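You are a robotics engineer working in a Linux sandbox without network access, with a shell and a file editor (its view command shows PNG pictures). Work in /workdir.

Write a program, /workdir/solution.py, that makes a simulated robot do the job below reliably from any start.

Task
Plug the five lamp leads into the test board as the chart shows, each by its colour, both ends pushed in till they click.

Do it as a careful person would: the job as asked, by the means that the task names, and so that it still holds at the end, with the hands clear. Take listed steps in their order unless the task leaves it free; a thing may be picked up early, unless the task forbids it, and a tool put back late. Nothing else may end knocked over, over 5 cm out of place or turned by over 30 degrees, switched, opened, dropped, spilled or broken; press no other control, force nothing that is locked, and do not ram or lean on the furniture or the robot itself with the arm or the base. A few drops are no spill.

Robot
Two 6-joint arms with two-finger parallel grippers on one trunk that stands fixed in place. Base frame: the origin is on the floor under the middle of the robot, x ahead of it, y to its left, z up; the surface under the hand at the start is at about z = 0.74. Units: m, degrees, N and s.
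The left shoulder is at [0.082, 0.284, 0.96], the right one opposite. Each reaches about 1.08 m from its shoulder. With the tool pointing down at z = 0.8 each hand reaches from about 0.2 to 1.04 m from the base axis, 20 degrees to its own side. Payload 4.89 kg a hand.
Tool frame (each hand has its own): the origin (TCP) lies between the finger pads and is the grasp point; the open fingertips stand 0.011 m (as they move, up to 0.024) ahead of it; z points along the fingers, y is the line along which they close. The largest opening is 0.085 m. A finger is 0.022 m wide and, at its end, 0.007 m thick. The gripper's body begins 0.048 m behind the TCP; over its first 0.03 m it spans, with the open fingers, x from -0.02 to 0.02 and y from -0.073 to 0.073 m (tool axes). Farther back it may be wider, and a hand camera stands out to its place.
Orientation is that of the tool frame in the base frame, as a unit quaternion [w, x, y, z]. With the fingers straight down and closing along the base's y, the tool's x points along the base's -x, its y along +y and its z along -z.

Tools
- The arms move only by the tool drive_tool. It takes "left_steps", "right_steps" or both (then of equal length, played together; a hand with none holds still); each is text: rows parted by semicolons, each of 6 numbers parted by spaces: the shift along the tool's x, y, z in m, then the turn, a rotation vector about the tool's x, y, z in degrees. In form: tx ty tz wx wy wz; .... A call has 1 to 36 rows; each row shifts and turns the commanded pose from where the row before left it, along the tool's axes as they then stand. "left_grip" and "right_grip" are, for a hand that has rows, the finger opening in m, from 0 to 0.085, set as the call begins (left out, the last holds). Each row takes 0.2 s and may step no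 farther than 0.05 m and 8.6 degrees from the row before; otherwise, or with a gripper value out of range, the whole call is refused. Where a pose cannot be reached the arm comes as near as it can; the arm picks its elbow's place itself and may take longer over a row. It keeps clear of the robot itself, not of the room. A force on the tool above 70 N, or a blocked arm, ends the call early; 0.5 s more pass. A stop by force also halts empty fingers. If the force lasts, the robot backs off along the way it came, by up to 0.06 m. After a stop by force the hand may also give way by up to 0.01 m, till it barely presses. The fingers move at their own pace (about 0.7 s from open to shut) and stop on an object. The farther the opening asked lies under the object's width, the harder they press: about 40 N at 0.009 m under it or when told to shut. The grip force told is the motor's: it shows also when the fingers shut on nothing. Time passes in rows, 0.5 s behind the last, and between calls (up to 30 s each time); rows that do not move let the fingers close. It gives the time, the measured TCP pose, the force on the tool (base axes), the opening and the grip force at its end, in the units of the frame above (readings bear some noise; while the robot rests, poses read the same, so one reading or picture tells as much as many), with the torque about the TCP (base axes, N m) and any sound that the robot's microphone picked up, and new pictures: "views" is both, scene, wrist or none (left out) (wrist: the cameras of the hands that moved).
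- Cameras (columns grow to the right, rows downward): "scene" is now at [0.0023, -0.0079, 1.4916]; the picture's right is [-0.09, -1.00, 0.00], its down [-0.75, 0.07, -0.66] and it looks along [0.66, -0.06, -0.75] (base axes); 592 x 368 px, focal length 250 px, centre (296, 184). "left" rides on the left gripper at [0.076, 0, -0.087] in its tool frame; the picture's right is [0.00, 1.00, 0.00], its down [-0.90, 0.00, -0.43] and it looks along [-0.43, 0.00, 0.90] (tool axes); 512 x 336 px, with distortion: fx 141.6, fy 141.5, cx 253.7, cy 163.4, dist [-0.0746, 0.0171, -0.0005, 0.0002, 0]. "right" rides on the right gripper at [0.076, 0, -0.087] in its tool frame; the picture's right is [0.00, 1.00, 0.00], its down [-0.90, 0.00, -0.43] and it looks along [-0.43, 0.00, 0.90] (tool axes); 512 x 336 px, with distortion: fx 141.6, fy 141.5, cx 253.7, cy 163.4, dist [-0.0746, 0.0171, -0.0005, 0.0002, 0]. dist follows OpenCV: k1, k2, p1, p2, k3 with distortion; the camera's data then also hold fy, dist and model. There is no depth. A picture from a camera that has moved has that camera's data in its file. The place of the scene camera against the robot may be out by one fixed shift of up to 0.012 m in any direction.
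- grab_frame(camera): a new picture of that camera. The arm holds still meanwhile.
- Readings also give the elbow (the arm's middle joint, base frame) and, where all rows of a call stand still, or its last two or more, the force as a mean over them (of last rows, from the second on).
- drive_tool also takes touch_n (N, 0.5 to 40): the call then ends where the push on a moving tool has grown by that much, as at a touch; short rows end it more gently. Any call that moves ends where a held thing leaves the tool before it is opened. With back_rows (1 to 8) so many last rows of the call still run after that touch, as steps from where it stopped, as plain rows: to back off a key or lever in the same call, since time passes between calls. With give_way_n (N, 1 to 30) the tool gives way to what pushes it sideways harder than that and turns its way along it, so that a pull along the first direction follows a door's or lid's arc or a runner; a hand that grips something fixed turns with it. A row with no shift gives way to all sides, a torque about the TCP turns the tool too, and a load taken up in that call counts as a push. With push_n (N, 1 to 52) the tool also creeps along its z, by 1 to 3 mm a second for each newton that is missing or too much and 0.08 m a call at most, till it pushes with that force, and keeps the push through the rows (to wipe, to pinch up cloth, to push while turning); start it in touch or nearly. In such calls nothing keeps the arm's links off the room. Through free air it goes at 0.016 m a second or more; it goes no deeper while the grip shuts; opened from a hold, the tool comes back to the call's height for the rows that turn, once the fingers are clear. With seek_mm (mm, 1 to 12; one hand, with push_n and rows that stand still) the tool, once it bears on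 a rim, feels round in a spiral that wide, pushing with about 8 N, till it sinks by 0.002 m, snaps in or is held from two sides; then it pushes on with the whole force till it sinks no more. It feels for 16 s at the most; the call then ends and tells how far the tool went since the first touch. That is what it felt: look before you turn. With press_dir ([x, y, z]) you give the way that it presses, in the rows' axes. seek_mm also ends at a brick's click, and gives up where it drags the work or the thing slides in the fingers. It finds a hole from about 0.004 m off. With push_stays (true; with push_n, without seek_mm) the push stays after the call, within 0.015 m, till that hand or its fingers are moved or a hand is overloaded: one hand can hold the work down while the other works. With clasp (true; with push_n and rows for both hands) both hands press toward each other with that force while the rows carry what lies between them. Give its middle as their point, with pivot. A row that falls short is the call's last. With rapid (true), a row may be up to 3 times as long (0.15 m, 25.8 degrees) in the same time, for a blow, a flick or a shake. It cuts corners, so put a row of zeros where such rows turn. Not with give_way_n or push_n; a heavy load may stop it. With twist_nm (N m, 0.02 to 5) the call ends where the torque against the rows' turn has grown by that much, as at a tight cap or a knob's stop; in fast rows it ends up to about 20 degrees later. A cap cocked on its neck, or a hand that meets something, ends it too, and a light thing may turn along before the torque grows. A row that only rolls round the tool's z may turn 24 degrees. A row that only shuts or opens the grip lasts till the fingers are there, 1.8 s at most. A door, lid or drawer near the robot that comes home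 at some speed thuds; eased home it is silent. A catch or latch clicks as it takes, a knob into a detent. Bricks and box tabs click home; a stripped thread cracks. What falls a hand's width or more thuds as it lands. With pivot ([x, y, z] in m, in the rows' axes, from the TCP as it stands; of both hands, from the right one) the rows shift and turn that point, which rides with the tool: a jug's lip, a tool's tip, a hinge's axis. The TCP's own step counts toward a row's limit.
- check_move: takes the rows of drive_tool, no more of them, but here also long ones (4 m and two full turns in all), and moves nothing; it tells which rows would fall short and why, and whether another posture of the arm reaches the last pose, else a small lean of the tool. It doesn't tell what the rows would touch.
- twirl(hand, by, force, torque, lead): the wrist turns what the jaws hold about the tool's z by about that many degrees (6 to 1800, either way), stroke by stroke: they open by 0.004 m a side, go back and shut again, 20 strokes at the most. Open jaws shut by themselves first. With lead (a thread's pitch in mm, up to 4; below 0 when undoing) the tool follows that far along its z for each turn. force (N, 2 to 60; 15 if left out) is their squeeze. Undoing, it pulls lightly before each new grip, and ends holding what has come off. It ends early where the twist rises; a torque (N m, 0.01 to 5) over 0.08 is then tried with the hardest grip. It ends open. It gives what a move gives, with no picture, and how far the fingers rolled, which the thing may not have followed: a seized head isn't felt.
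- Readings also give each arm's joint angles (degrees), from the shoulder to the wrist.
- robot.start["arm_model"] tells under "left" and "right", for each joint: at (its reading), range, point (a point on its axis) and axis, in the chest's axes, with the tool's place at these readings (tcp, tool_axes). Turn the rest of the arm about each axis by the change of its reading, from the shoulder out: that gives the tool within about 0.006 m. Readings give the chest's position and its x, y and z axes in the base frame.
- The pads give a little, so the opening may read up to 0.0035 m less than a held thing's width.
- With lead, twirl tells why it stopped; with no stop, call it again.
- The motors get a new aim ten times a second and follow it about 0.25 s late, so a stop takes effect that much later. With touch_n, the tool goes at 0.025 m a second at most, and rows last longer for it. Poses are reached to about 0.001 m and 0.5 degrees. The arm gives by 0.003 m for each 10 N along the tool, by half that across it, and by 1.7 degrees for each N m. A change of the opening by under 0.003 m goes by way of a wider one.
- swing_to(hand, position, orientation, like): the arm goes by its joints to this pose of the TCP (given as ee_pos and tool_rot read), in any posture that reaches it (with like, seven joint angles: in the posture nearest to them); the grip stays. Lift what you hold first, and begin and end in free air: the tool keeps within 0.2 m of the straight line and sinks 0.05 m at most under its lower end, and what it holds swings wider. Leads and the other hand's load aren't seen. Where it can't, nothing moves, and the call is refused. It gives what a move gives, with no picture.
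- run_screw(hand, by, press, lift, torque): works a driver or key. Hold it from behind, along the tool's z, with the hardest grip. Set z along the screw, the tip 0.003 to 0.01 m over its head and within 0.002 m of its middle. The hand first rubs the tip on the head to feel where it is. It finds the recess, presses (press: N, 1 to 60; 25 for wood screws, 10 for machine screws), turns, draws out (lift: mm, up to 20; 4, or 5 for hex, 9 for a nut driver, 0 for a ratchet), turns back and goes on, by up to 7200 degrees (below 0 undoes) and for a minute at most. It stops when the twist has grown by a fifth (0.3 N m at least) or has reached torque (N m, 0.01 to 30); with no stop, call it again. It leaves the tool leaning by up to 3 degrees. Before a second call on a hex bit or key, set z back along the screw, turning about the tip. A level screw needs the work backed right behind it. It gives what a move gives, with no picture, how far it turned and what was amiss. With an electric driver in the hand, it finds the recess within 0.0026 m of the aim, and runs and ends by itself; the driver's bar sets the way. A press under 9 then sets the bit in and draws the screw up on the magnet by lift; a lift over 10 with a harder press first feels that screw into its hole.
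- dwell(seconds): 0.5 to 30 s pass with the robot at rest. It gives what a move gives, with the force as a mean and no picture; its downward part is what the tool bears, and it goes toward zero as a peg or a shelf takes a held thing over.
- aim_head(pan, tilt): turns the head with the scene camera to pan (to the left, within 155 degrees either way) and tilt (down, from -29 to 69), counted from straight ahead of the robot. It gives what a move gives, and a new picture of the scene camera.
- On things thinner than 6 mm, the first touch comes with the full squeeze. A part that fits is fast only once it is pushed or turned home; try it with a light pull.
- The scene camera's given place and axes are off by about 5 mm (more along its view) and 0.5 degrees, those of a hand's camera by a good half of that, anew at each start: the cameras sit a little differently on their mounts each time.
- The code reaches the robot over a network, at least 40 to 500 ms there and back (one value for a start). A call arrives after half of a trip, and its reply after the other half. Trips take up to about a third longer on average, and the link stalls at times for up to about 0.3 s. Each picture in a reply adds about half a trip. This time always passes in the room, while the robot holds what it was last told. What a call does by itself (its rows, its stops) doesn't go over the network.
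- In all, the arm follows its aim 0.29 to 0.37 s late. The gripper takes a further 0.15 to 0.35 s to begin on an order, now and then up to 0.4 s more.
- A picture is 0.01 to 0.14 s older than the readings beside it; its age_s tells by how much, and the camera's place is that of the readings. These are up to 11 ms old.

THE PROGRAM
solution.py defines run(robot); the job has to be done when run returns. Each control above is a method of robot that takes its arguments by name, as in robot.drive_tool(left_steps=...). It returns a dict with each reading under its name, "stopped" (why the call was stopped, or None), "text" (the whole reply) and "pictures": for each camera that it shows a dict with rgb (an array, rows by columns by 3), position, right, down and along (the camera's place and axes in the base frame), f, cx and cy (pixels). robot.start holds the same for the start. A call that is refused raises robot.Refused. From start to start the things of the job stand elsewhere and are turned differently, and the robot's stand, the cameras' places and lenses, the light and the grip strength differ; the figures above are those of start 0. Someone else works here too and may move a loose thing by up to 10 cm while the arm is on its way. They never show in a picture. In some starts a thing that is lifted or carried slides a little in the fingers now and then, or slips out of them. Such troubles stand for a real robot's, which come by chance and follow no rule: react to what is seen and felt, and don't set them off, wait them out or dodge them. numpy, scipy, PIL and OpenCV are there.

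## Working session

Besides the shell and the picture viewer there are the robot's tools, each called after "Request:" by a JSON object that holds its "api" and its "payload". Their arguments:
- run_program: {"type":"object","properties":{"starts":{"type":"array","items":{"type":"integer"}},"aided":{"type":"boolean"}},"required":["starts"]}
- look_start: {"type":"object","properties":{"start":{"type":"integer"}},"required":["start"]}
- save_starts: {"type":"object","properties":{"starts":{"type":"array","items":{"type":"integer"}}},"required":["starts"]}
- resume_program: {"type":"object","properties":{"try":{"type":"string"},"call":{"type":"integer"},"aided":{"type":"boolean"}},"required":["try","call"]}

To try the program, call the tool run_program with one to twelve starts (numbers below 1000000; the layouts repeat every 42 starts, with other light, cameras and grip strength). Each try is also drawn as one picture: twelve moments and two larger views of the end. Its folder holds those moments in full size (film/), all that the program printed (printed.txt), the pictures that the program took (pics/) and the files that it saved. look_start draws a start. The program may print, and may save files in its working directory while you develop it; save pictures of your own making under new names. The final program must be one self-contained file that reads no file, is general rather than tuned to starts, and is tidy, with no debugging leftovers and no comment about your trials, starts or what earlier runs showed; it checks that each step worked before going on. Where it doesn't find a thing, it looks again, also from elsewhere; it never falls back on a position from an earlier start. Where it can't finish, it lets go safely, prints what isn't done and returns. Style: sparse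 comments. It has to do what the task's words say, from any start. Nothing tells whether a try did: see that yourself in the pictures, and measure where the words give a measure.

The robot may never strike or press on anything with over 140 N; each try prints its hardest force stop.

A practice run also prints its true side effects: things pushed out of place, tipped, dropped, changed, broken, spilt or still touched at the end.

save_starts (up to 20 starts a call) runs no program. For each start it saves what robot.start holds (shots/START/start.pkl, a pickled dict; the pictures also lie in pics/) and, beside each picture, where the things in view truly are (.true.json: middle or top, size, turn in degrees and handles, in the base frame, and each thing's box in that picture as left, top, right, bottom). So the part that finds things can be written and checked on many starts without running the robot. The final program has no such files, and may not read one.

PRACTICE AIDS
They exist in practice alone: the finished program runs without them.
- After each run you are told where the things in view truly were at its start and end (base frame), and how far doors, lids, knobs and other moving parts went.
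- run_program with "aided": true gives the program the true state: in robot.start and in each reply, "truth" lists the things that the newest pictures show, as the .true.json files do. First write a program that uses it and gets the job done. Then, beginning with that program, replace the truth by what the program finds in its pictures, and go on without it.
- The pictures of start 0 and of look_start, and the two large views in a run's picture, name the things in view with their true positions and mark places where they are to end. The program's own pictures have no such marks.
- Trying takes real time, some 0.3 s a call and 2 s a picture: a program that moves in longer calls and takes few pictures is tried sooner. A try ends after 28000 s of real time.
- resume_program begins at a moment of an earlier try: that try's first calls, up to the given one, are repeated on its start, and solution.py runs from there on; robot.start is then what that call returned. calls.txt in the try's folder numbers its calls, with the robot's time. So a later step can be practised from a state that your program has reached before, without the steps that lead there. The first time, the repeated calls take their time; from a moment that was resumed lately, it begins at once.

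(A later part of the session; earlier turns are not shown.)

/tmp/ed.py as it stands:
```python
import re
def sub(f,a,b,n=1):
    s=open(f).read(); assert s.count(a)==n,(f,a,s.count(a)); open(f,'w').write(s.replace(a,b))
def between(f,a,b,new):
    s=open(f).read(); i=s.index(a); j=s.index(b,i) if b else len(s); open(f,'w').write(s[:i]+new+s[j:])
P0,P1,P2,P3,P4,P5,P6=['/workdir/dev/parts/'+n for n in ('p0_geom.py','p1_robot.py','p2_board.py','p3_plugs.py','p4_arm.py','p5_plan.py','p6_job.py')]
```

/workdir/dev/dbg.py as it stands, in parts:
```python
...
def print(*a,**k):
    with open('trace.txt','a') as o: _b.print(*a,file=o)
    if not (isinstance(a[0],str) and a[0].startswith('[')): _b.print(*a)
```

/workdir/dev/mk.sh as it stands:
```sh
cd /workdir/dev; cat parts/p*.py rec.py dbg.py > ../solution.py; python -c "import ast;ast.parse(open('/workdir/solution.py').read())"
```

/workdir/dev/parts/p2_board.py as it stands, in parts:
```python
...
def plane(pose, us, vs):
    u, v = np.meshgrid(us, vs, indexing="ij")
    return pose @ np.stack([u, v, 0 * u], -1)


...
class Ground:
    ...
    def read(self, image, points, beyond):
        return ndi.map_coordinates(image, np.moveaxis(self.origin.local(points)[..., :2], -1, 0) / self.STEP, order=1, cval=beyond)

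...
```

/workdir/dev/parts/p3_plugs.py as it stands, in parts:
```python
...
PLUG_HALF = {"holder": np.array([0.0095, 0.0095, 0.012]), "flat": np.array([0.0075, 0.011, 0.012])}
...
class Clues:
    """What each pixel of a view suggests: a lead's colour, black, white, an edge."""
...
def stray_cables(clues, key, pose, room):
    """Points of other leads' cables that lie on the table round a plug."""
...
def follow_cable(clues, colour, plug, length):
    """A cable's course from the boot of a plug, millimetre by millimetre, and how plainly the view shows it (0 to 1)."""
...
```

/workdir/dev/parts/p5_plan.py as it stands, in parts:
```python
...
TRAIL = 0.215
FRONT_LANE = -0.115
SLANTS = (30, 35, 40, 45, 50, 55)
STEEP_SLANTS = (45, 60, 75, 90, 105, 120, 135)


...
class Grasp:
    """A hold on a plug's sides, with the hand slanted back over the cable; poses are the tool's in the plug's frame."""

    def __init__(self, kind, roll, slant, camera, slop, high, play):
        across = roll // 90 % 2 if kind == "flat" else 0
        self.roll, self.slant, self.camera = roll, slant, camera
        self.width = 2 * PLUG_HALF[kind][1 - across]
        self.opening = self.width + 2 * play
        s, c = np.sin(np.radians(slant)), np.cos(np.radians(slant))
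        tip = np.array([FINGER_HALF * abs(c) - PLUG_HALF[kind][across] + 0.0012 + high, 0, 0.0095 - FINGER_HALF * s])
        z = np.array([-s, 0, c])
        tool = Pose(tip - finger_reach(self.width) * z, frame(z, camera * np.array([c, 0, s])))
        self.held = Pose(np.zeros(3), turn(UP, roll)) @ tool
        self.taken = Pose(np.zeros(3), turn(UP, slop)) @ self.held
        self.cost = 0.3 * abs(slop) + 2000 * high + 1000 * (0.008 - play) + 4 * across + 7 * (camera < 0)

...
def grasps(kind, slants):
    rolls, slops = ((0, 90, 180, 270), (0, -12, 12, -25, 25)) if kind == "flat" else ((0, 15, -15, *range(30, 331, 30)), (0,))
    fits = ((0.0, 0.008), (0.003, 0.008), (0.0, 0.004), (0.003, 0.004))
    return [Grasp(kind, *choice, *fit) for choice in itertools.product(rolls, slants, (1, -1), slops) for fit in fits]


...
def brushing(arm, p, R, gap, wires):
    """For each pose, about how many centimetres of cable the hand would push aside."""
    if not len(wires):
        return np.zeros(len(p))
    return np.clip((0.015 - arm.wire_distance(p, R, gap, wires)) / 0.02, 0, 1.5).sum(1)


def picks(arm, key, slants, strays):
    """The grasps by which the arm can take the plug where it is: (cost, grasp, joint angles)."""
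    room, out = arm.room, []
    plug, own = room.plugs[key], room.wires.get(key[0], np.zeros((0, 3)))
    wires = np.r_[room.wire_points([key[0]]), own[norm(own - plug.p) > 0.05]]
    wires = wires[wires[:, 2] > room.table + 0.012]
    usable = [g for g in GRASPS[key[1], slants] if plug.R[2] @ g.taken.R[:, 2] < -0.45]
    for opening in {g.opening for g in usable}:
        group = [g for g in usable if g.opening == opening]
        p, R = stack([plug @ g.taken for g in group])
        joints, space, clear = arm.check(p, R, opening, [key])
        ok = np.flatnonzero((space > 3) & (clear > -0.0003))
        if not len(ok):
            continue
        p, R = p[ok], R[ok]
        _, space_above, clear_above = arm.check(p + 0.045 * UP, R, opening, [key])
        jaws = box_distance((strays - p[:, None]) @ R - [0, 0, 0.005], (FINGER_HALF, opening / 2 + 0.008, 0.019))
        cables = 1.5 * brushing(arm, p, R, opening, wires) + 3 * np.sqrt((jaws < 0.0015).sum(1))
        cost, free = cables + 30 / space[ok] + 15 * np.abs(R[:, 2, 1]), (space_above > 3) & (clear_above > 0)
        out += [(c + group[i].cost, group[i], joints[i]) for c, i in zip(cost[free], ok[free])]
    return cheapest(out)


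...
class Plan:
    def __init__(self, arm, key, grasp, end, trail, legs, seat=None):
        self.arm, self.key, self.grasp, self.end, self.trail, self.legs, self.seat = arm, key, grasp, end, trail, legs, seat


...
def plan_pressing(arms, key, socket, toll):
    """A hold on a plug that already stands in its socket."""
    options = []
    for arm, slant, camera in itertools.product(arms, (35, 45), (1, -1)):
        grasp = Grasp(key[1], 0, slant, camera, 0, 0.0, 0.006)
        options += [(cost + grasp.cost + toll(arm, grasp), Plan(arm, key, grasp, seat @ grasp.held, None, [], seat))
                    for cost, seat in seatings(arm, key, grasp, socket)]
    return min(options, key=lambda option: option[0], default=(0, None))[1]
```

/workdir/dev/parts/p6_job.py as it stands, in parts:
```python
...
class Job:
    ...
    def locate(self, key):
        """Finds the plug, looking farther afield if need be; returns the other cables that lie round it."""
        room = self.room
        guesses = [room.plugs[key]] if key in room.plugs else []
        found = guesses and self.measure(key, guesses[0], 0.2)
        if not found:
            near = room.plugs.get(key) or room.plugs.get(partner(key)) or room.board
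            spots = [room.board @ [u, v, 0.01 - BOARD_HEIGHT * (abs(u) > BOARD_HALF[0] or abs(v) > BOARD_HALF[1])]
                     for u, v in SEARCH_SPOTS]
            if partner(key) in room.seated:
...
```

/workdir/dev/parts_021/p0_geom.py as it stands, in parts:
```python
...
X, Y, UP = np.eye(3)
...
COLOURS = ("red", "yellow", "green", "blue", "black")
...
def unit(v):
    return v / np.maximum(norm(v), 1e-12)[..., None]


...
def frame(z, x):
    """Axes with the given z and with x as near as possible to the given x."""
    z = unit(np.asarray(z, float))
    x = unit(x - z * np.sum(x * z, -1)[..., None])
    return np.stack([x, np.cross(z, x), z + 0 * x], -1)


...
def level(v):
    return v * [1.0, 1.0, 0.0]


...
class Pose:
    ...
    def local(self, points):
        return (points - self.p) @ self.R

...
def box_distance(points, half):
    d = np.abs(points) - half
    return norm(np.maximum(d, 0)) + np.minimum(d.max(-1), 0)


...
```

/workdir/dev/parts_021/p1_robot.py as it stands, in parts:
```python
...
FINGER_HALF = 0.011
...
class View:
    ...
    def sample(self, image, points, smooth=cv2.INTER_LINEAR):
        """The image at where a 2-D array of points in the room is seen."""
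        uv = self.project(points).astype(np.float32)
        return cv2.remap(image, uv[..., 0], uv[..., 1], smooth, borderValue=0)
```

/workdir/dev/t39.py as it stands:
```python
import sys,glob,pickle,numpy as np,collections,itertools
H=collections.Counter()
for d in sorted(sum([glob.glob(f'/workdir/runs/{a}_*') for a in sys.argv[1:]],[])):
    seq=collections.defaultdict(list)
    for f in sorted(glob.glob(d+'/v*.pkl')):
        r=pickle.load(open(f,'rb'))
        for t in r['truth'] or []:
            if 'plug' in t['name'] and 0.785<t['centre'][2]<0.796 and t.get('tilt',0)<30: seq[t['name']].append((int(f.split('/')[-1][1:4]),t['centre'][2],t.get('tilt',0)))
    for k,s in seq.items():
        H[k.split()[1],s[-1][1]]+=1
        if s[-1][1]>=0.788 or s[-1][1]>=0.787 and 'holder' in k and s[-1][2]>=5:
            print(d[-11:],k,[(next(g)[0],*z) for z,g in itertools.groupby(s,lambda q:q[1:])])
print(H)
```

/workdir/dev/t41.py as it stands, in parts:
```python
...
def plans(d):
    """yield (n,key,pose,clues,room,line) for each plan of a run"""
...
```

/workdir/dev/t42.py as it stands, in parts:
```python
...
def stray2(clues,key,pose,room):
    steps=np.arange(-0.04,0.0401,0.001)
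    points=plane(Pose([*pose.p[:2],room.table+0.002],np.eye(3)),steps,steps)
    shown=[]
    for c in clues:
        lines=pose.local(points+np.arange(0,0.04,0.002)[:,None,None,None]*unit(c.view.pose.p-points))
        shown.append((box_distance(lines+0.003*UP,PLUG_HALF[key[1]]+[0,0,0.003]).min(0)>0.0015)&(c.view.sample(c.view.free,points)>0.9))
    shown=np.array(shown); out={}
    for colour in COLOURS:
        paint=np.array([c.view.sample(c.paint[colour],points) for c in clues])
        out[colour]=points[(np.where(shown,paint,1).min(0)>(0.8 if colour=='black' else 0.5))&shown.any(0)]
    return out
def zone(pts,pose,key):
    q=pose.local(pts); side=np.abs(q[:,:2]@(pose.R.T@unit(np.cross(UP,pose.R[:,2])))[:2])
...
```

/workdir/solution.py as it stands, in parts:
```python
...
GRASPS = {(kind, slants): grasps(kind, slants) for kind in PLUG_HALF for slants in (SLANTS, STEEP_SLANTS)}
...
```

View /workdir/dev/m.png

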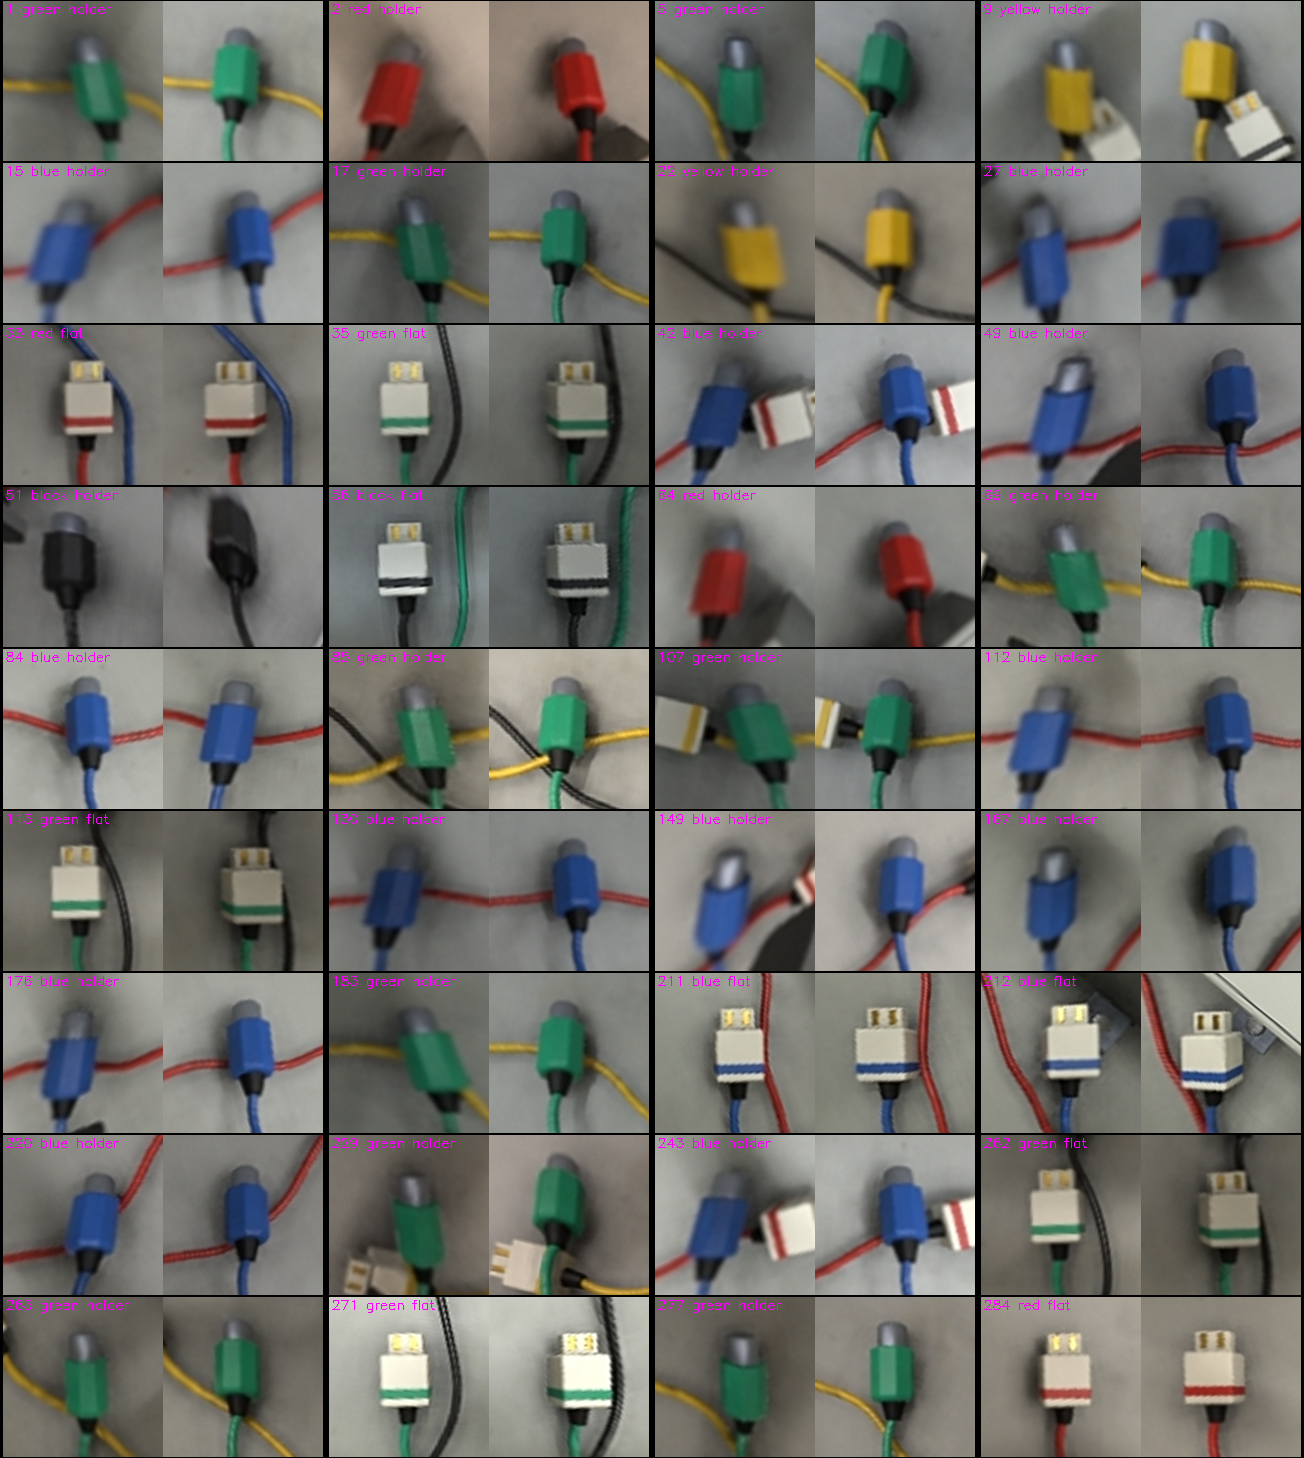

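```bash
cd /workdir/dev; python - <<'E'
exec(open('/tmp/ed.py').read())
between(P3,'def stray_cables(','def follow_cable(','''def stray_cables(clues, key, pose, room):
    """Points of other leads' cables on the table round a plug, followed on to where only some of the views show them."""
    steps = np.arange(-0.04, 0.0401, 0.002)
    points = plane(Pose([*pose.p[:2], room.table + 0.002], np.eye(3)), steps, steps)
    shown, found = [], np.zeros(points.shape[:2], bool)
    for view in (c.view for c in clues):
        sights = points + np.multiply.outer(np.arange(0, 0.04, 0.002), unit(view.pose.p - points))
        past_plug = box_distance(pose.local(sights), (*PLUG_HALF[key[1]][:2], 0.024)).min(0) > 0.001
        shown.append(past_plug & (view.sample(view.free, points) > 0.9))
    shown = np.array(shown)
    for colour in set(COLOURS) - {key[0]}:
        seen = np.array([c.view.sample(c.paint[colour], points) for c in clues]) > (0.8 if colour == "black" else 0.5)
        found |= ndi.binary_propagation((seen & shown).all(0), np.ones((3, 3)), (seen | ~shown).all(0) & shown.any(0))
    return points[found]


''')
E
cat > t43.py <<'E'
from t41 import *
R=[]
for d in sorted(sum([glob.glob(f'/workdir/runs/{a}_*') for a in sys.argv[1:]],[])):
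    for n,key,pose,views,room,l,after in plans(d):
        clues=[Clues(v) for v in views]; S=stray_cables(clues,key,pose,room)
        m=re.search(r'roll (\S+) slant (\d+) cam (\S+) c(\d+)',l); roll,slant,cam,c=map(int,m.groups()); out=[]
        for high in (0,0.003,0.005):
            g=Grasp(key[1],roll,slant,cam,0,high,0.008); T=pose@g.taken
            dist=box_distance(T.local(S)-[0,0,0.005],(FINGER_HALF,g.opening/2+0.008,0.019)) if len(S) else np.ones(1)
            out.append((int((dist<0.0015).sum()),round(dist.min()*1000,1)))
        st=np.arange(-0.04,0.04,0.0005); B=Pose([*pose.p[:2],room.table+0.002],frame(UP,level(pose.R[:,2]))); P=plane(B,-st,-st)
        crop=[v.sample(v.rgb,P,cv2.INTER_CUBIC).clip(0,255).astype(np.uint8) for v in views[-2:]]
        for q in B.local(S): cv2.circle(crop[-1],(int((0.04-q[1])/0.0005),int((0.04-q[0])/0.0005)),1,(255,0,255),-1)
        R.append((d.split('/')[-1],n,key,c,out,round((pose.p[2]-room.table)*1000,1),after,crop if out[0][1]<4 else None))
pickle.dump(R,open('strays2.pk','wb'))
print(len(R))
for k,r in enumerate(R):
    if r[4][0][1]<2.5: print(k,r[0][:3],r[0][9:],r[1],*r[2],'c%d'%r[3],r[4],r[5])
E
python t43.py 019 020 021 022
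```

```text
495
64 019 29 58 red flat c6 [(8, np.float64(-0.0)), (0, np.float64(2.8)), (0, np.float64(4.8))] 7.5
67 019 29 137 green flat c0 [(6, np.float64(-0.6)), (0, np.float64(2.0)), (0, np.float64(3.9))] 7.1
100 019 6 89 black flat c6 [(4, np.float64(-0.2)), (0, np.float64(2.5)), (0, np.float64(4.5))] 7.6
196 020 27 99 green flat c0 [(5, np.float64(-0.4)), (0, np.float64(2.4)), (0, np.float64(4.4))] 7.5
369 022 43 42 blue flat c0 [(7, np.float64(-0.5)), (0, np.float64(2.2)), (0, np.float64(4.2))] 7.3
370 022 43 57 blue flat c4 [(10, np.float64(-1.0)), (3, np.float64(0.5)), (0, np.float64(1.7))] 9.4
454 022 69 99 green flat c0 [(0, np.float64(1.7)), (0, np.float64(4.2)), (0, np.float64(5.8))] 7.3
455 022 69 123 green holder c6 [(4, np.float64(1.1)), (0, np.float64(4.0)), (0, np.float64(6.0))] 10.8
462 022 71 58 red flat c6 [(10, np.float64(-0.3)), (0, np.float64(2.3)), (0, np.float64(4.3))] 7.2
465 022 71 137 green flat c6 [(6, np.float64(-0.1)), (0, np.float64(2.7)), (0, np.float64(4.7))] 7.8
479 022 81 167 green holder c6 [(2, np.float64(1.1)), (0, np.float64(3.3)), (0, np.float64(5.2))] 10.0
```

```bash
cd /workdir/dev; python - <<'E'
exec(open('/tmp/ed.py').read())
sub(P3,'''    for colour in set(COLOURS) - {key[0]}:
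        seen = np.array([c.view.sample(c.paint[colour], points) for c in clues]) > (0.8 if colour == "black" else 0.5)
        found |= ndi.binary_propagation((seen & shown).all(0), np.ones((3, 3)), (seen | ~shown).all(0) & shown.any(0))
''','''    for colour in COLOURS:
        seen = np.array([c.view.sample(c.paint[colour], points) for c in clues]) > (0.8 if colour == "black" else 0.5)
        sure, likely = (seen & shown).all(0), (seen | ~shown).all(0) & shown.any(0)
        found |= sure if colour == key[0] else ndi.binary_propagation(sure, np.ones((3, 3)), likely)
''')
sub(P3,'''Points of other leads' cables on the table round a plug, followed''','''Points of the cables on the table round a plug, followed''')
sub(P5,'fits = ((0.0, 0.008), (0.003, 0.008), (0.0, 0.004), (0.003, 0.004))','fits = ((0.0, 0.008), (0.004, 0.008), (0.0, 0.004), (0.004, 0.004))')
sub(P5,'2000 * high','1500 * high')
sub(P5,'''        cables = 1.5 * brushing(arm, p, R, opening, wires) + 3 * np.sqrt((jaws < 0.0015).sum(1))
        cost, free = cables + 30''','''        pinching = np.clip(1 - jaws.min(1, initial=1.0) / 0.003, 0, 1)
        cables = 1.5 * brushing(arm, p, R, opening, wires) + 30 * pinching
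        cost, free = cables + 30''')
sub(P6,'returns the other cables that lie round it','returns the cables that lie round it')
E
sed -i 's/for high in (0,0.003,0.005)/for high in (0,0.004)/; s/round(dist.min()\*1000,1)/round(float(dist.min())*1000,1)/; s/<2.5: print/<3: print/' t43.py; python t43.py 019 020 021 022
```

```text
495
15 019 11 165 green holder c0 [(0, 2.7), (0, 6.6)] 11.5
64 019 29 58 red flat c6 [(8, -0.0), (0, 3.8)] 7.5
67 019 29 137 green flat c0 [(6, -0.6), (0, 2.9)] 7.1
100 019 6 89 black flat c6 [(4, -0.2), (0, 3.5)] 7.6
189 020 26 168 green holder c0 [(0, 2.7), (0, 5.8)] 15.9
196 020 27 99 green flat c0 [(5, -0.4), (0, 3.4)] 7.5
197 020 27 123 green holder c0 [(0, 2.8), (0, 6.7)] 12.1
256 021 16 67 blue holder c0 [(0, 2.6), (0, 6.5)] 11.8
369 022 43 42 blue flat c0 [(7, -0.5), (0, 3.2)] 7.3
370 022 43 57 blue flat c4 [(10, -1.0), (2, 0.8)] 9.4
454 022 69 99 green flat c0 [(0, 1.7), (0, 5.0)] 7.3
455 022 69 123 green holder c6 [(4, 1.1), (0, 5.0)] 10.8
462 022 71 58 red flat c6 [(10, -0.3), (0, 3.3)] 7.2
465 022 71 137 green flat c6 [(6, -0.1), (0, 3.7)] 7.8
479 022 81 167 green holder c6 [(2, 1.1), (0, 4.2)] 10.0
```

```bash
cd /workdir/dev; sh mk.sh; cat >> ../solution.py <<'E'
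for _gs in GRASPS.values():
    for _k,_g in enumerate(_gs):
        if _k%2==0: _g.cost+=12
E
```

```text
(no output)
```

Request:
{"api": "run_program", "payload": {"starts": [43,113,111,90,94,95,96,102], "aided": true}}

```text
start 43: the program ran to its end; ended at 1047 s after 323 calls; force stops 0; side effects: none; picture: runs/023_start43/film.png
truly, at the start (base frame, m): red lamp lead middle [0.751, -0.288, 0.744]; red holder plug middle [0.903, -0.287, 0.75], turned -90.0 degrees; red banded flat plug middle [0.601, -0.289, 0.747], turned -90.0 degrees; yellow lamp lead middle [0.741, 0.12, 0.744]; yellow holder plug middle [0.88, 0.179, 0.75], turned -67.0 degrees; yellow banded flat plug middle [0.603, 0.062, 0.747], turned -67.0 degrees; green lamp lead middle [0.82, 0.275, 0.745]; green holder plug middle [0.963, 0.322, 0.75], turned -74.0 degrees; green banded flat plug middle [0.686, 0.21, 0.748], turned -59.0 degrees; blue lamp lead middle [0.887, -0.358, 0.744]; blue holder plug middle [1.028, -0.413, 0.75], turned -111.0 degrees; blue banded flat plug middle [0.747, -0.304, 0.747], turned -111.0 degrees; black lamp lead middle [0.747, 0.272, 0.744]; black holder plug middle [0.896, 0.252, 0.75], turned -95.0 degrees; black banded flat plug middle [0.6, 0.298, 0.747], turned -99.0 degrees; lamp holder middle [0.71, 0.58, 0.76], turned -90.0 degrees
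truly, at the end (base frame, m): red lamp lead middle [0.796, -0.02, 0.86]; red holder plug middle [0.84, 0.04, 0.786], turned 21.0 degrees; red banded flat plug middle [0.736, -0.08, 0.787], turned -90.0 degrees; yellow lamp lead middle [0.796, 0.012, 0.86]; yellow holder plug middle [0.84, -0.02, 0.786], turned -57.0 degrees; yellow banded flat plug middle [0.736, 0.04, 0.787], turned -91.0 degrees; green lamp lead middle [0.798, -0.051, 0.864]; green holder plug middle [0.84, -0.079, 0.787], turned -57.0 degrees; green banded flat plug middle [0.736, -0.02, 0.788], turned -91.0 degrees; blue lamp lead middle [0.797, -0.163, 0.861]; blue holder plug middle [0.84, -0.141, 0.786], turned -120.0 degrees; blue banded flat plug middle [0.736, -0.2, 0.788], turned -90.0 degrees; black lamp lead middle [0.795, -0.157, 0.863]; black holder plug middle [0.84, -0.201, 0.786], turned -133.0 degrees; black banded flat plug middle [0.736, -0.14, 0.787], turned -90.0 degrees
Setback: the red flat plug slipped out of the fingers.
All five leads are plugged in.
real 1867 cpu 187

start 113: the program ran to its end; ended at 1313 s after 374 calls; force stops 0; side effects: none; picture: runs/023_start113/film.png
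truly, at the start (base frame, m): red lamp lead middle [0.644, -0.404, 0.744]; red holder plug middle [0.795, -0.415, 0.75], turned -94.0 degrees; red banded flat plug middle [0.495, -0.394, 0.748], turned -94.0 degrees; yellow lamp lead middle [0.631, 0.144, 0.744]; yellow holder plug middle [0.776, 0.186, 0.75], turned -74.0 degrees; yellow banded flat plug middle [0.487, 0.103, 0.747], turned -74.0 degrees; green lamp lead middle [0.632, 0.239, 0.744]; green holder plug middle [0.783, 0.259, 0.75], turned -80.0 degrees; green banded flat plug middle [0.486, 0.207, 0.747], turned -80.0 degrees; blue lamp lead middle [0.551, -0.373, 0.744]; blue holder plug middle [0.696, -0.328, 0.75], turned -72.0 degrees; blue banded flat plug middle [0.409, -0.418, 0.747], turned -72.0 degrees; black lamp lead middle [0.544, 0.222, 0.744]; black holder plug middle [0.695, 0.232, 0.75], turned -86.0 degrees; black banded flat plug middle [0.395, 0.212, 0.747], turned -86.0 degrees; wiring chart middle [0.87, -0.12, 0.873], turned -95.0 degrees
truly, at the end (base frame, m): red lamp lead middle [0.585, -0.013, 0.861]; red holder plug middle [0.64, 0.04, 0.786], turned -104.0 degrees; red banded flat plug middle [0.535, -0.08, 0.787], turned -90.0 degrees; yellow lamp lead middle [0.592, 0.01, 0.858]; yellow holder plug middle [0.64, -0.02, 0.786], turned -107.0 degrees; yellow banded flat plug middle [0.536, 0.04, 0.787], turned -90.0 degrees; green lamp lead middle [0.6, -0.05, 0.862]; green holder plug middle [0.641, -0.08, 0.786], turned -36.0 degrees; green banded flat plug middle [0.536, -0.02, 0.787], turned -91.0 degrees; blue lamp lead middle [0.599, -0.165, 0.861]; blue holder plug middle [0.64, -0.14, 0.787], turned -90.0 degrees; blue banded flat plug middle [0.536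, -0.2, 0.787], turned -89.0 degrees; black lamp lead middle [0.596, -0.159, 0.862]; black holder plug middle [0.64, -0.2, 0.786], turned -105.0 degrees; black banded flat plug middle [0.536, -0.14, 0.787], turned -90.0 degrees; lamp holder middle [0.51, 0.58, 0.76], turned -90.0 degrees
All five leads are plugged in.
real 2274 cpu 215

start 111: the program ran to its end; ended at 976 s after 307 calls; force stops 0; side effects: none; picture: runs/023_start111/film.png
truly, at the start (base frame, m): red lamp lead middle [0.563, -0.288, 0.744]; red holder plug middle [0.714, -0.302, 0.75], turned -95.0 degrees; red banded flat plug middle [0.414, -0.275, 0.747], turned -95.0 degrees; yellow lamp lead middle [0.587, 0.259, 0.744]; yellow holder plug middle [0.738, 0.272, 0.75], turned -85.0 degrees; yellow banded flat plug middle [0.438, 0.246, 0.747], turned -85.0 degrees; green lamp lead middle [0.683, 0.349, 0.745]; green holder plug middle [0.835, 0.357, 0.75], turned -84.0 degrees; green banded flat plug middle [0.535, 0.328, 0.747], turned -84.0 degrees; blue lamp lead middle [0.544, -0.199, 0.744]; blue holder plug middle [0.694, -0.178, 0.75], turned -82.0 degrees; blue banded flat plug middle [0.396, -0.22, 0.747], turned -82.0 degrees; black lamp lead middle [0.624, 0.34, 0.744]; black holder plug middle [0.776, 0.341, 0.75], turned -88.0 degrees; black banded flat plug middle [0.475, 0.333, 0.747], turned -88.0 degrees; wiring chart middle [0.869, -0.057, 0.873], turned -95.0 degrees
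truly, at the end (base frame, m): red lamp lead middle [0.595, 0.083, 0.859]; red holder plug middle [0.64, 0.14, 0.786], turned -34.0 degrees; red banded flat plug middle [0.536, 0.02, 0.787], turned -90.0 degrees; yellow lamp lead middle [0.596, 0.116, 0.859]; yellow holder plug middle [0.64, 0.08, 0.786], turned -84.0 degrees; yellow banded flat plug middle [0.536, 0.14, 0.787], turned -90.0 degrees; green lamp lead middle [0.596, 0.054, 0.863]; green holder plug middle [0.64, 0.02, 0.786], turned -62.0 degrees; green banded flat plug middle [0.536, 0.08, 0.787], turned -90.0 degrees; blue lamp lead middle [0.597, -0.063, 0.862]; blue holder plug middle [0.64, -0.04, 0.786], turned -89.0 degrees; blue banded flat plug middle [0.536, -0.1, 0.787], turned -90.0 degrees; black lamp lead middle [0.597, -0.061, 0.863]; black holder plug middle [0.64, -0.1, 0.786], turned -89.0 degrees; black banded flat plug middle [0.536, -0.04, 0.787], turned -90.0 degrees; lamp holder middle [0.51, 0.68, 0.76], turned -90.0 degrees
All five leads are plugged in.
real 1806 cpu 165

start 90: the program ran to its end; ended at 1028 s after 290 calls; force stops 0; side effects: none; picture: runs/023_start90/film.png
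truly, at the start (base frame, m): red lamp lead middle [0.654, -0.271, 0.744]; red holder plug middle [0.79, -0.333, 0.75], turned -110.0 degrees; red banded flat plug middle [0.52, -0.205, 0.747], turned -115.0 degrees; yellow lamp lead middle [0.681, 0.133, 0.746]; yellow holder plug middle [0.829, 0.111, 0.75], turned -94.0 degrees; yellow banded flat plug middle [0.529, 0.129, 0.747], turned -93.0 degrees; green lamp lead middle [0.694, 0.288, 0.744]; green holder plug middle [0.836, 0.238, 0.75], turned -110.0 degrees; green banded flat plug middle [0.552, 0.338, 0.747], turned -110.0 degrees; blue lamp lead middle [0.723, -0.282, 0.745]; blue holder plug middle [0.874, -0.295, 0.75], turned -98.0 degrees; blue banded flat plug middle [0.574, -0.281, 0.748], turned -88.0 degrees; black lamp lead middle [0.766, 0.284, 0.745]; black holder plug middle [0.916, 0.274, 0.75], turned -94.0 degrees; black banded flat plug middle [0.616, 0.295, 0.748], turned -94.0 degrees; coiled holder lead middle [0.62, -0.65, 0.749], turned -60.0 degrees
truly, at the end (base frame, m): red lamp lead middle [0.695, 0.032, 0.859]; red holder plug middle [0.741, 0.09, 0.787], turned -14.0 degrees; red banded flat plug middle [0.636, -0.03, 0.787], turned -90.0 degrees; yellow lamp lead middle [0.701, 0.06, 0.859]; yellow holder plug middle [0.741, 0.03, 0.787], turned -30.0 degrees; yellow banded flat plug middle [0.636, 0.09, 0.787], turned -91.0 degrees; green lamp lead middle [0.697, -0.002, 0.864]; green holder plug middle [0.74, -0.03, 0.786], turned -76.0 degrees; green banded flat plug middle [0.636, 0.03, 0.787], turned -91.0 degrees; blue lamp lead middle [0.703, -0.118, 0.861]; blue holder plug middle [0.74, -0.09, 0.786], turned -46.0 degrees; blue banded flat plug middle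 [0.636, -0.15, 0.787], turned -90.0 degrees; black lamp lead middle [0.695, -0.109, 0.862]; black holder plug middle [0.74, -0.15, 0.786], turned -132.0 degrees; black banded flat plug middle [0.636, -0.09, 0.787], turned -90.0 degrees; lamp holder middle [0.61, 0.63, 0.76], turned -90.0 degrees
truly, parts that move: brown mailer left front ear turns from 90 (shut) to 0 (open) degrees: -0 at the start, -0 to -0 on the way, -0 at the end
All five leads are plugged in.
real 1822 cpu 151

start 94: the program ran to its end; ended at 948 s after 294 calls; force stops 0; side effects: none; picture: runs/023_start94/film.png
truly, at the start (base frame, m): red lamp lead middle [0.583, -0.452, 0.744]; red holder plug middle [0.733, -0.435, 0.75], turned -83.0 degrees; red banded flat plug middle [0.434, -0.471, 0.747], turned -83.0 degrees; yellow lamp lead middle [0.614, 0.172, 0.744]; yellow holder plug middle [0.765, 0.178, 0.75], turned -88.0 degrees; yellow banded flat plug middle [0.464, 0.165, 0.747], turned -88.0 degrees; green lamp lead middle [0.655, 0.354, 0.744]; green holder plug middle [0.806, 0.359, 0.75], turned -88.0 degrees; green banded flat plug middle [0.506, 0.349, 0.747], turned -88.0 degrees; blue lamp lead middle [0.652, -0.363, 0.744]; blue holder plug middle [0.803, -0.365, 0.75], turned -91.0 degrees; blue banded flat plug middle [0.502, -0.362, 0.747], turned -91.0 degrees; black lamp lead middle [0.562, 0.169, 0.745]; black holder plug middle [0.704, 0.217, 0.75], turned -76.0 degrees; black banded flat plug middle [0.412, 0.144, 0.747], turned -76.0 degrees; dust boot middle [0.62, 0.57, 0.755], turned -90.0 degrees
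truly, at the end (base frame, m): red lamp lead middle [0.594, -0.017, 0.86]; red holder plug middle [0.64, 0.04, 0.786], turned -33.0 degrees; red banded flat plug middle [0.536, -0.08, 0.787], turned -90.0 degrees; yellow lamp lead middle [0.597, 0.014, 0.858]; yellow holder plug middle [0.64, -0.02, 0.786], turned -89.0 degrees; yellow banded flat plug middle [0.536, 0.04, 0.787], turned -89.0 degrees; green lamp lead middle [0.597, -0.057, 0.862]; green holder plug middle [0.64, -0.08, 0.786], turned -52.0 degrees; green banded flat plug middle [0.536, -0.02, 0.787], turned -91.0 degrees; blue lamp lead middle [0.603, -0.169, 0.862]; blue holder plug middle [0.64, -0.141, 0.787], turned -45.0 degrees; blue banded flat plug middle [0.536, -0.2, 0.787], turned -90.0 degrees; black lamp lead middle [0.594, -0.181, 0.865]; black holder plug middle [0.641, -0.201, 0.787], turned -126.0 degrees; black banded flat plug middle [0.536, -0.14, 0.787], turned -89.0 degrees; lamp holder middle [0.51, 0.58, 0.76], turned -90.0 degrees
All five leads are plugged in.
real 1704 cpu 145

start 95: the program ran to its end; ended at 929 s after 300 calls; force stops 0; side effects: none; picture: runs/023_start95/film.png
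truly, at the start (base frame, m): red lamp lead middle [0.725, -0.502, 0.744]; red holder plug middle [0.875, -0.494, 0.75], turned -87.0 degrees; red banded flat plug middle [0.575, -0.51, 0.747], turned -87.0 degrees; yellow lamp lead middle [0.735, 0.077, 0.744]; yellow holder plug middle [0.886, 0.079, 0.75], turned -89.0 degrees; yellow banded flat plug middle [0.585, 0.073, 0.747], turned -89.0 degrees; green lamp lead middle [0.816, 0.283, 0.744]; green holder plug middle [0.966, 0.297, 0.75], turned -85.0 degrees; green banded flat plug middle [0.666, 0.27, 0.747], turned -85.0 degrees; blue lamp lead middle [0.701, -0.372, 0.744]; blue holder plug middle [0.852, -0.372, 0.75], turned -90.0 degrees; blue banded flat plug middle [0.551, -0.373, 0.747], turned -90.0 degrees; black lamp lead middle [0.747, 0.152, 0.744]; black holder plug middle [0.896, 0.125, 0.75], turned -100.0 degrees; black banded flat plug middle [0.6, 0.179, 0.747], turned -100.0 degrees
truly, at the end (base frame, m): red lamp lead middle [0.751, -0.073, 0.858]; red holder plug middle [0.79, -0.01, 0.786], turned 40.0 degrees; red banded flat plug middle [0.686, -0.13, 0.787], turned -90.0 degrees; yellow lamp lead middle [0.744, -0.039, 0.866]; yellow holder plug middle [0.79, -0.069, 0.787], turned -61.0 degrees; yellow banded flat plug middle [0.686, -0.01, 0.787], turned -89.0 degrees; green lamp lead middle [0.752, -0.106, 0.862]; green holder plug middle [0.79, -0.13, 0.786], turned -40.0 degrees; green banded flat plug middle [0.686, -0.071, 0.788], turned -90.0 degrees; blue lamp lead middle [0.752, -0.217, 0.86]; blue holder plug middle [0.79, -0.19, 0.786], turned -61.0 degrees; blue banded flat plug middle [0.686, -0.25, 0.787], turned -90.0 degrees; black lamp lead middle [0.747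, -0.209, 0.861]; black holder plug middle [0.79, -0.251, 0.787], turned -106.0 degrees; black banded flat plug middle [0.686, -0.19, 0.787], turned -90.0 degrees; lamp holder middle [0.66, 0.53, 0.76], turned -90.0 degrees
Setback: the yellow holder plug is not where it was.
All five leads are plugged in.
real 1692 cpu 137

start 96: the program ran to its end; ended at 1161 s after 339 calls; force stops 0; side effects: none; picture: runs/023_start96/film.png
truly, at the start (base frame, m): red lamp lead middle [0.733, -0.336, 0.744]; red holder plug middle [0.881, -0.37, 0.75], turned -103.0 degrees; red banded flat plug middle [0.587, -0.302, 0.747], turned -103.0 degrees; yellow lamp lead middle [0.834, 0.21, 0.744]; yellow holder plug middle [0.985, 0.211, 0.75], turned -89.0 degrees; yellow banded flat plug middle [0.684, 0.208, 0.747], turned -89.0 degrees; green lamp lead middle [0.799, 0.292, 0.744]; green holder plug middle [0.951, 0.293, 0.75], turned -90.0 degrees; green banded flat plug middle [0.649, 0.291, 0.747], turned -90.0 degrees; blue lamp lead middle [0.778, -0.17, 0.744]; blue holder plug middle [0.925, -0.201, 0.75], turned -104.0 degrees; blue banded flat plug middle [0.633, -0.128, 0.747], turned -104.0 degrees; black lamp lead middle [0.876, 0.301, 0.744]; black holder plug middle [1.024, 0.273, 0.75], turned -101.0 degrees; black banded flat plug middle [0.728, 0.329, 0.747], turned -101.0 degrees; lamp holder middle [0.71, 0.68, 0.76], turned -90.0 degrees
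truly, at the end (base frame, m): red lamp lead middle [0.798, 0.08, 0.86]; red holder plug middle [0.84, 0.14, 0.786], turned -8.0 degrees; red banded flat plug middle [0.736, 0.02, 0.787], turned -90.0 degrees; yellow lamp lead middle [0.795, 0.112, 0.861]; yellow holder plug middle [0.84, 0.08, 0.786], turned -61.0 degrees; yellow banded flat plug middle [0.736, 0.14, 0.787], turned -90.0 degrees; green lamp lead middle [0.799, 0.042, 0.861]; green holder plug middle [0.84, 0.02, 0.786], turned -13.0 degrees; green banded flat plug middle [0.736, 0.08, 0.787], turned -91.0 degrees; blue lamp lead middle [0.791, -0.064, 0.862]; blue holder plug middle [0.84, -0.04, 0.786], turned -153.0 degrees; blue banded flat plug middle [0.736, -0.1, 0.787], turned -89.0 degrees; black lamp lead middle [0.794, -0.059, 0.864]; black holder plug middle [0.84, -0.1, 0.786], turned -121.0 degrees; black banded flat plug middle [0.736, -0.04, 0.787], turned -91.0 degrees; brown mailer left front ear middle [0.632, -0.798, 0.741], turned to -0.0 degrees (shut 90.0, open 0.0)
truly, parts that move: brown mailer left front ear turns from 90 (shut) to 0 (open) degrees: -0 at the start, -0 to -0 on the way, -0 at the end; brown mailer left inner wall turns from 90 (shut) to 0 (open) degrees: -0 at the start, -0 to -0 on the way, -0 at the end; brown mailer left outer wall turns from 90 (shut) to 0 (open) degrees: -0 at the start, -0 to -0 on the way, -0 at the end
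All five leads are plugged in.
real 2006 cpu 212

start 102: the program ran to its end; ended at 980 s after 298 calls; force stops 0; side effects: none; picture: runs/023_start102/film.png
truly, at the start (base frame, m): red lamp lead middle [0.777, -0.258, 0.745]; red holder plug middle [0.925, -0.227, 0.75], turned -78.0 degrees; red banded flat plug middle [0.631, -0.29, 0.748], turned -77.0 degrees; yellow lamp lead middle [0.641, 0.251, 0.744]; yellow holder plug middle [0.79, 0.276, 0.75], turned -80.0 degrees; yellow banded flat plug middle [0.493, 0.226, 0.747], turned -80.0 degrees; green lamp lead middle [0.752, 0.356, 0.747]; green holder plug middle [0.897, 0.318, 0.75], turned -106.0 degrees; green banded flat plug middle [0.608, 0.404, 0.747], turned -107.0 degrees; blue lamp lead middle [0.693, -0.262, 0.744]; blue holder plug middle [0.844, -0.269, 0.75], turned -92.0 degrees; blue banded flat plug middle [0.543, -0.255, 0.747], turned -93.0 degrees; black lamp lead middle [0.692, 0.328, 0.744]; black holder plug middle [0.842, 0.341, 0.75], turned -85.0 degrees; black banded flat plug middle [0.542, 0.315, 0.747], turned -85.0 degrees; dust boot middle [0.72, 0.67, 0.755], turned -90.0 degrees
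truly, at the end (base frame, m): red lamp lead middle [0.677, 0.096, 0.854]; red holder plug middle [0.74, 0.14, 0.786], turned -116.0 degrees; red banded flat plug middle [0.636, 0.02, 0.787], turned -90.0 degrees; yellow lamp lead middle [0.692, 0.099, 0.863]; yellow holder plug middle [0.74, 0.08, 0.786], turned -89.0 degrees; yellow banded flat plug middle [0.636, 0.14, 0.787], turned -90.0 degrees; green lamp lead middle [0.704, 0.045, 0.86]; green holder plug middle [0.741, 0.02, 0.787], turned -44.0 degrees; green banded flat plug middle [0.636, 0.08, 0.787], turned -90.0 degrees; blue lamp lead middle [0.7, -0.066, 0.862]; blue holder plug middle [0.74, -0.04, 0.786], turned -47.0 degrees; blue banded flat plug middle [0.636, -0.1, 0.787], turned -90.0 degrees; black lamp lead middle [0.694, -0.063, 0.863]; black holder plug middle [0.74, -0.1, 0.786], turned -89.0 degrees; black banded flat plug middle [0.636, -0.04, 0.787], turned -91.0 degrees; lamp holder middle [0.61, 0.68, 0.76], turned -90.0 degrees
truly, parts that move: brown mailer left front ear turns from 90 (shut) to 0 (open) degrees: -0 at the start, -0 to -0 on the way, -0 at the end; brown mailer left inner wall turns from 90 (shut) to 0 (open) degrees: -0 at the start, -0 to -0 on the way, -0 at the end
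All five leads are plugged in.
real 1763 cpu 191
```

```bash
cd /workdir/dev; cat > t44.py <<'E'
import sys,glob,re,collections,numpy as np
for a in sys.argv[1:]:
    C=collections.Counter(); M=collections.defaultdict(list); D=collections.defaultdict(list)
    for d in glob.glob(f'/workdir/runs/{a}_*'):
        for l in open(d+'/trace.txt'):
            m=re.search(r'PLAN (\w+) (\w+) .*(SEAT|MOVE)',l)
            if m: k=m.group(2); C[k,m.group(3)]+=1; first=True
            m=re.search(r'in hand \(.*\) (\S+) (\S+)',l)
            if m and first: M[k].append((float(m.group(1)),float(m.group(2)))); first=False
            if ' rock ' in l: C[k,'rock']+=1
            if ' again ' in l: C[k,'again']+=1
            if ' snag ' in l: C[k,'snag']+=1
            if 'does not look' in l: C['doubt']+=1
            if l.startswith('Setback'): C[k,re.sub(r'the \w+ \w+ plug ','',l[9:45].strip())]+=1
            m=re.search(r'depth \[(.*?)\]',l)
            if m: D[k].append(np.array(m.group(1).split(),float))
    print(a,dict(C))
    for k in M: print('  ',k,'slide',np.array(M[k]).mean(0).round(2),np.array(M[k]).std(0).round(2),'min match',np.sort(np.array(M[k])[:,1])[:3],'xy',np.hypot(*np.array(D[k])[:,:2].T).mean().round(2),'z',np.array(D[k])[:,2].mean().round(2))
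E
python t44.py 020 021 022 023; python t39.py 022 | tail -1;  python t39.py 023 | tail -1; grep -h "PLAN" ../runs/023_start113/trace.txt | cut -c1-170
```

```text
020 {('flat', 'SEAT'): 60, ('holder', 'SEAT'): 65, ('holder', 'is not where it'): 3, ('holder', 'is not where i'): 2, ('flat', 'MOVE'): 1, ('holder', 'rock'): 5}
   flat slide [0.5  0.62] [1.   0.02] min match [0.576 0.579 0.58 ] xy 0.85 z -1.12
   holder slide [-0.38  0.57] [1.87 0.06] min match [0.341 0.343 0.429] xy 1.58 z -0.64
021 {('flat', 'SEAT'): 61, ('holder', 'SEAT'): 61, ('holder', 'again'): 5, ('flat', 'MOVE'): 1, ('flat', 'slipped out of the'): 1, ('holder', 'rock'): 4, ('holder', 'is not where i'): 1, ('flat', 'again'): 3, ('holder', 'MOVE'): 1}
   flat slide [0.62 0.62] [0.75 0.02] min match [0.55  0.583 0.587] xy 0.92 z -1.05
   holder slide [0.07 0.57] [0.94 0.07] min match [0.33  0.354 0.422] xy 1.25 z -0.27
022 {('flat', 'SEAT'): 62, ('holder', 'SEAT'): 61, ('holder', 'is not where'): 1, ('holder', 'rock'): 9, ('holder', 'again'): 4, ('flat', 'again'): 3, ('flat', 'MOVE'): 2, ('flat', 'snag'): 1, ('flat', 'the right arm was stopped: stopped i'): 1, ('flat', 'slipped out of th'): 1, ('holder', 'MOVE'): 1}
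   flat slide [0.41 0.62] [0.86 0.03] min match [0.554 0.558 0.559] xy 0.94 z -1.21
   holder slide [-0.35  0.58] [0.97 0.05] min match [0.493 0.5   0.507] xy 1.39 z -0.64
023 {('flat', 'SEAT'): 41, ('holder', 'SEAT'): 41, ('flat', 'again'): 3, ('holder', 'rock'): 2, ('holder', 'again'): 2, ('flat', 'MOVE'): 2, ('holder', 'MOVE'): 1, ('flat', 'slipped out of the'): 1, ('holder', 'is not where'): 1}
   flat slide [0.46 0.61] [0.9  0.03] min match [0.564 0.568 0.571] xy 1.24 z -1.5
   holder slide [-0.15  0.57] [0.91 0.05] min match [0.437 0.48  0.487] xy 1.39 z -0.83
Counter({('banded', 0.787): 58, ('holder', 0.786): 50, ('holder', 0.787): 10, ('banded', 0.788): 2})
Counter({('banded', 0.787): 37, ('holder', 0.786): 31, ('holder', 0.787): 9, ('banded', 0.788): 3})
[58 226 432 93] PLAN red flat at [-0.081 -0.314 -0.033] [ 175.    1. -360.] err [ 0.7 -0.4 -0.8] right roll 0 slant 75 cam 1 c6 lean -20 trail 340.031 MOVE [-0.09 -0.4  -
[81 301 556 113] PLAN blue flat at [-0.167 -0.337 -0.033] [-163.    2. -360.] err [-0.4 -0.3 -1.2] right roll 0 slant 35 cam 1 c6 lean -180 trail -90.0 SEAT
[105 367 688 122] PLAN blue holder at [ 0.007 -0.294 -0.029] [-119.   12.   -0.] err [ 0.5  0.3 -0.6] right roll 0 slant 35 cam 1 c6 lean -45 trail None SEAT
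[137 481 878 143] PLAN green flat at [-0.09   0.287 -0.033] [-171.    2. -360.] err [-0.5  0.6 -0.9] left roll 0 slant 35 cam 1 c6 lean -180 trail 100.0 SEAT
[165 579 1084 159] PLAN green holder at [ 0.019  0.276 -0.024] [82. 28.  0.] err [ 0.1 -0.6 -1.1] left roll 0 slant 35 cam 1 c6 lean 30 trail None SEAT
[189 675 1215 169] PLAN black flat at [-0.179  0.292 -0.033] [177.   1.  -0.] err [-0.2 -0.1 -0.8] left roll 0 slant 35 cam 1 c6 lean -180 trail -110.0 SEAT
[215 760 1381 176] PLAN black holder at [-0.051 -0.243 -0.029] [-135.   12. -360.] err [ 0.8 -0.7 -0.2] right roll 0 slant 35 cam 1 c6 lean -60 trail None SEAT
[243 854 1541 192] PLAN yellow holder at [ 0.19   0.264 -0.03 ] [14. -0.  0.] err [-0.  -0.8  0. ] left roll 0 slant 75 cam 1 c6 lean 160 trail 160.031 MOVE [ 0.13  0.3  
[269 946 1701 197] PLAN yellow flat at [-0.128  0.4   -0.033] [ 157.    0. -360.] err [-0.2 -0.2 -0.3] left roll 0 slant 35 cam 1 c6 lean -180 trail 100.0 SEAT
[297 1044 1848 201] PLAN yellow holder at [-0.012  0.3   -0.027] [133.  15.   0.] err [-0.5  0.2 -0.2] left roll 0 slant 35 cam 1 c6 lean 30 trail None SEAT
[321 1118 1943 207] PLAN red flat at [-0.103 -0.418 -0.032] [ 166.    6. -360.] err [ 0.   0.2 -0.6] right roll 0 slant 35 cam 1 c6 lean -180 trail -110.0 SEAT
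[345 1190 2075 211] PLAN red holder at [-0.085 -0.191 -0.022] [-124.   34.   -0.] err [ 0.2 -0.1  0.3] right roll 0 slant 40 cam 1 c6 lean -15 trail None SEAT
```

```bash
cd /workdir/dev; python - <<'E'
exec(open('/tmp/ed.py').read())
sub(P5,'def __init__(self, kind, roll, slant, camera, slop, high, play):','def __init__(self, kind, roll, slant, camera, slop, play):')
sub(P5,'PLUG_HALF[kind][across] + 0.0012 + high, 0,','PLUG_HALF[kind][across] + OVER_CABLES, 0,')
sub(P5,' + 1500 * high','')
sub(P5,'''    fits = ((0.0, 0.008), (0.004, 0.008), (0.0, 0.004), (0.004, 0.004))
    return [Grasp(kind, *choice, *fit) for choice in itertools.product(rolls, slants, (1, -1), slops) for fit in fits]''',
'''    return [Grasp(kind, *choice) for choice in itertools.product(rolls, slants, (1, -1), slops, (0.008, 0.004))]''')
sub(P5,'Grasp(key[1], 0, slant, camera, 0, 0.0, 0.006)','Grasp(key[1], 0, slant, camera, 0, 0.006)')
sub(P5,'''FRONT_LANE = -0.115
''','''FRONT_LANE = -0.115
# The fingertips stay this far over a lying plug's underside, so that they shut above any cable beside it.
OVER_CABLES = 0.0052
''')
E
sed -n 1,70p parts/p5_plan.py | grep -n "Grasp\|OVER\|cost"; sh mk.sh; grep -B3 -A6 " snag " ../runs/022_*/trace.txt | cut -c1-220
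```

```text
7:OVER_CABLES = 0.0052
39:class Grasp:
48:        tip = np.array([FINGER_HALF * abs(c) - PLUG_HALF[kind][across] + OVER_CABLES, 0, 0.0095 - FINGER_HALF * s])
53:        self.cost = 0.3 * abs(slop) + 1000 * (0.008 - play) + 4 * across + 7 * (camera < 0)
62:    return [Grasp(kind, *choice) for choice in itertools.product(rolls, slants, (1, -1), slops, (0.008, 0.004))]
../runs/022_start82/trace.txt-[94 344 730 92] PLAN black flat at [-0.117  0.187 -0.033] [-166.    0.   -0.] err [-0.1 -0.1 -1. ] left roll 0 slant 120 cam 1 c0 lean -180 trail 360.152 MOVE [-0.11  0.36 -0.01]
../runs/022_start82/trace.txt-[96 349 736 92] hover ('black', 'flat') 0.472 [-0.0014 -0.0008 -0.0024]
../runs/022_start82/trace.txt-[99 356 743 92] gap 0.022 0.022
../runs/022_start82/trace.txt:[111 384 792 92] snag [-0.02   -0.0001  0.0346] [0.5, 0.2, -0.3] fell short
../runs/022_start82/trace.txt-[121 413 833 104] on top black {'yellow': np.float64(0.0), 'green': np.float64(0.0)} 1.0 1.0
../runs/022_start82/trace.txt-[121 413 833 104] PLAN black flat at [-0.099  0.359 -0.033] [180.   0.  -0.] err [-0.2  0.  -0.9] left roll 0 slant 35 cam 1 c0 lean -180 trail -110.0 SEAT
../runs/022_start82/trace.txt-[123 418 839 105] hover ('black', 'flat') 0.649 [0. 0. 0.]
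../runs/022_start82/trace.txt-[126 426 846 105] gap 0.022 0.022
../runs/022_start82/trace.txt-[136 456 913 105] in hand ('black', 'flat') -0.5 0.662
../runs/022_start82/trace.txt-[139 465 931 105] push snap [0.5181 0.0098 0.8061] [0.4, 0.7, 2.5]  it sank and bears again, or is held from
```

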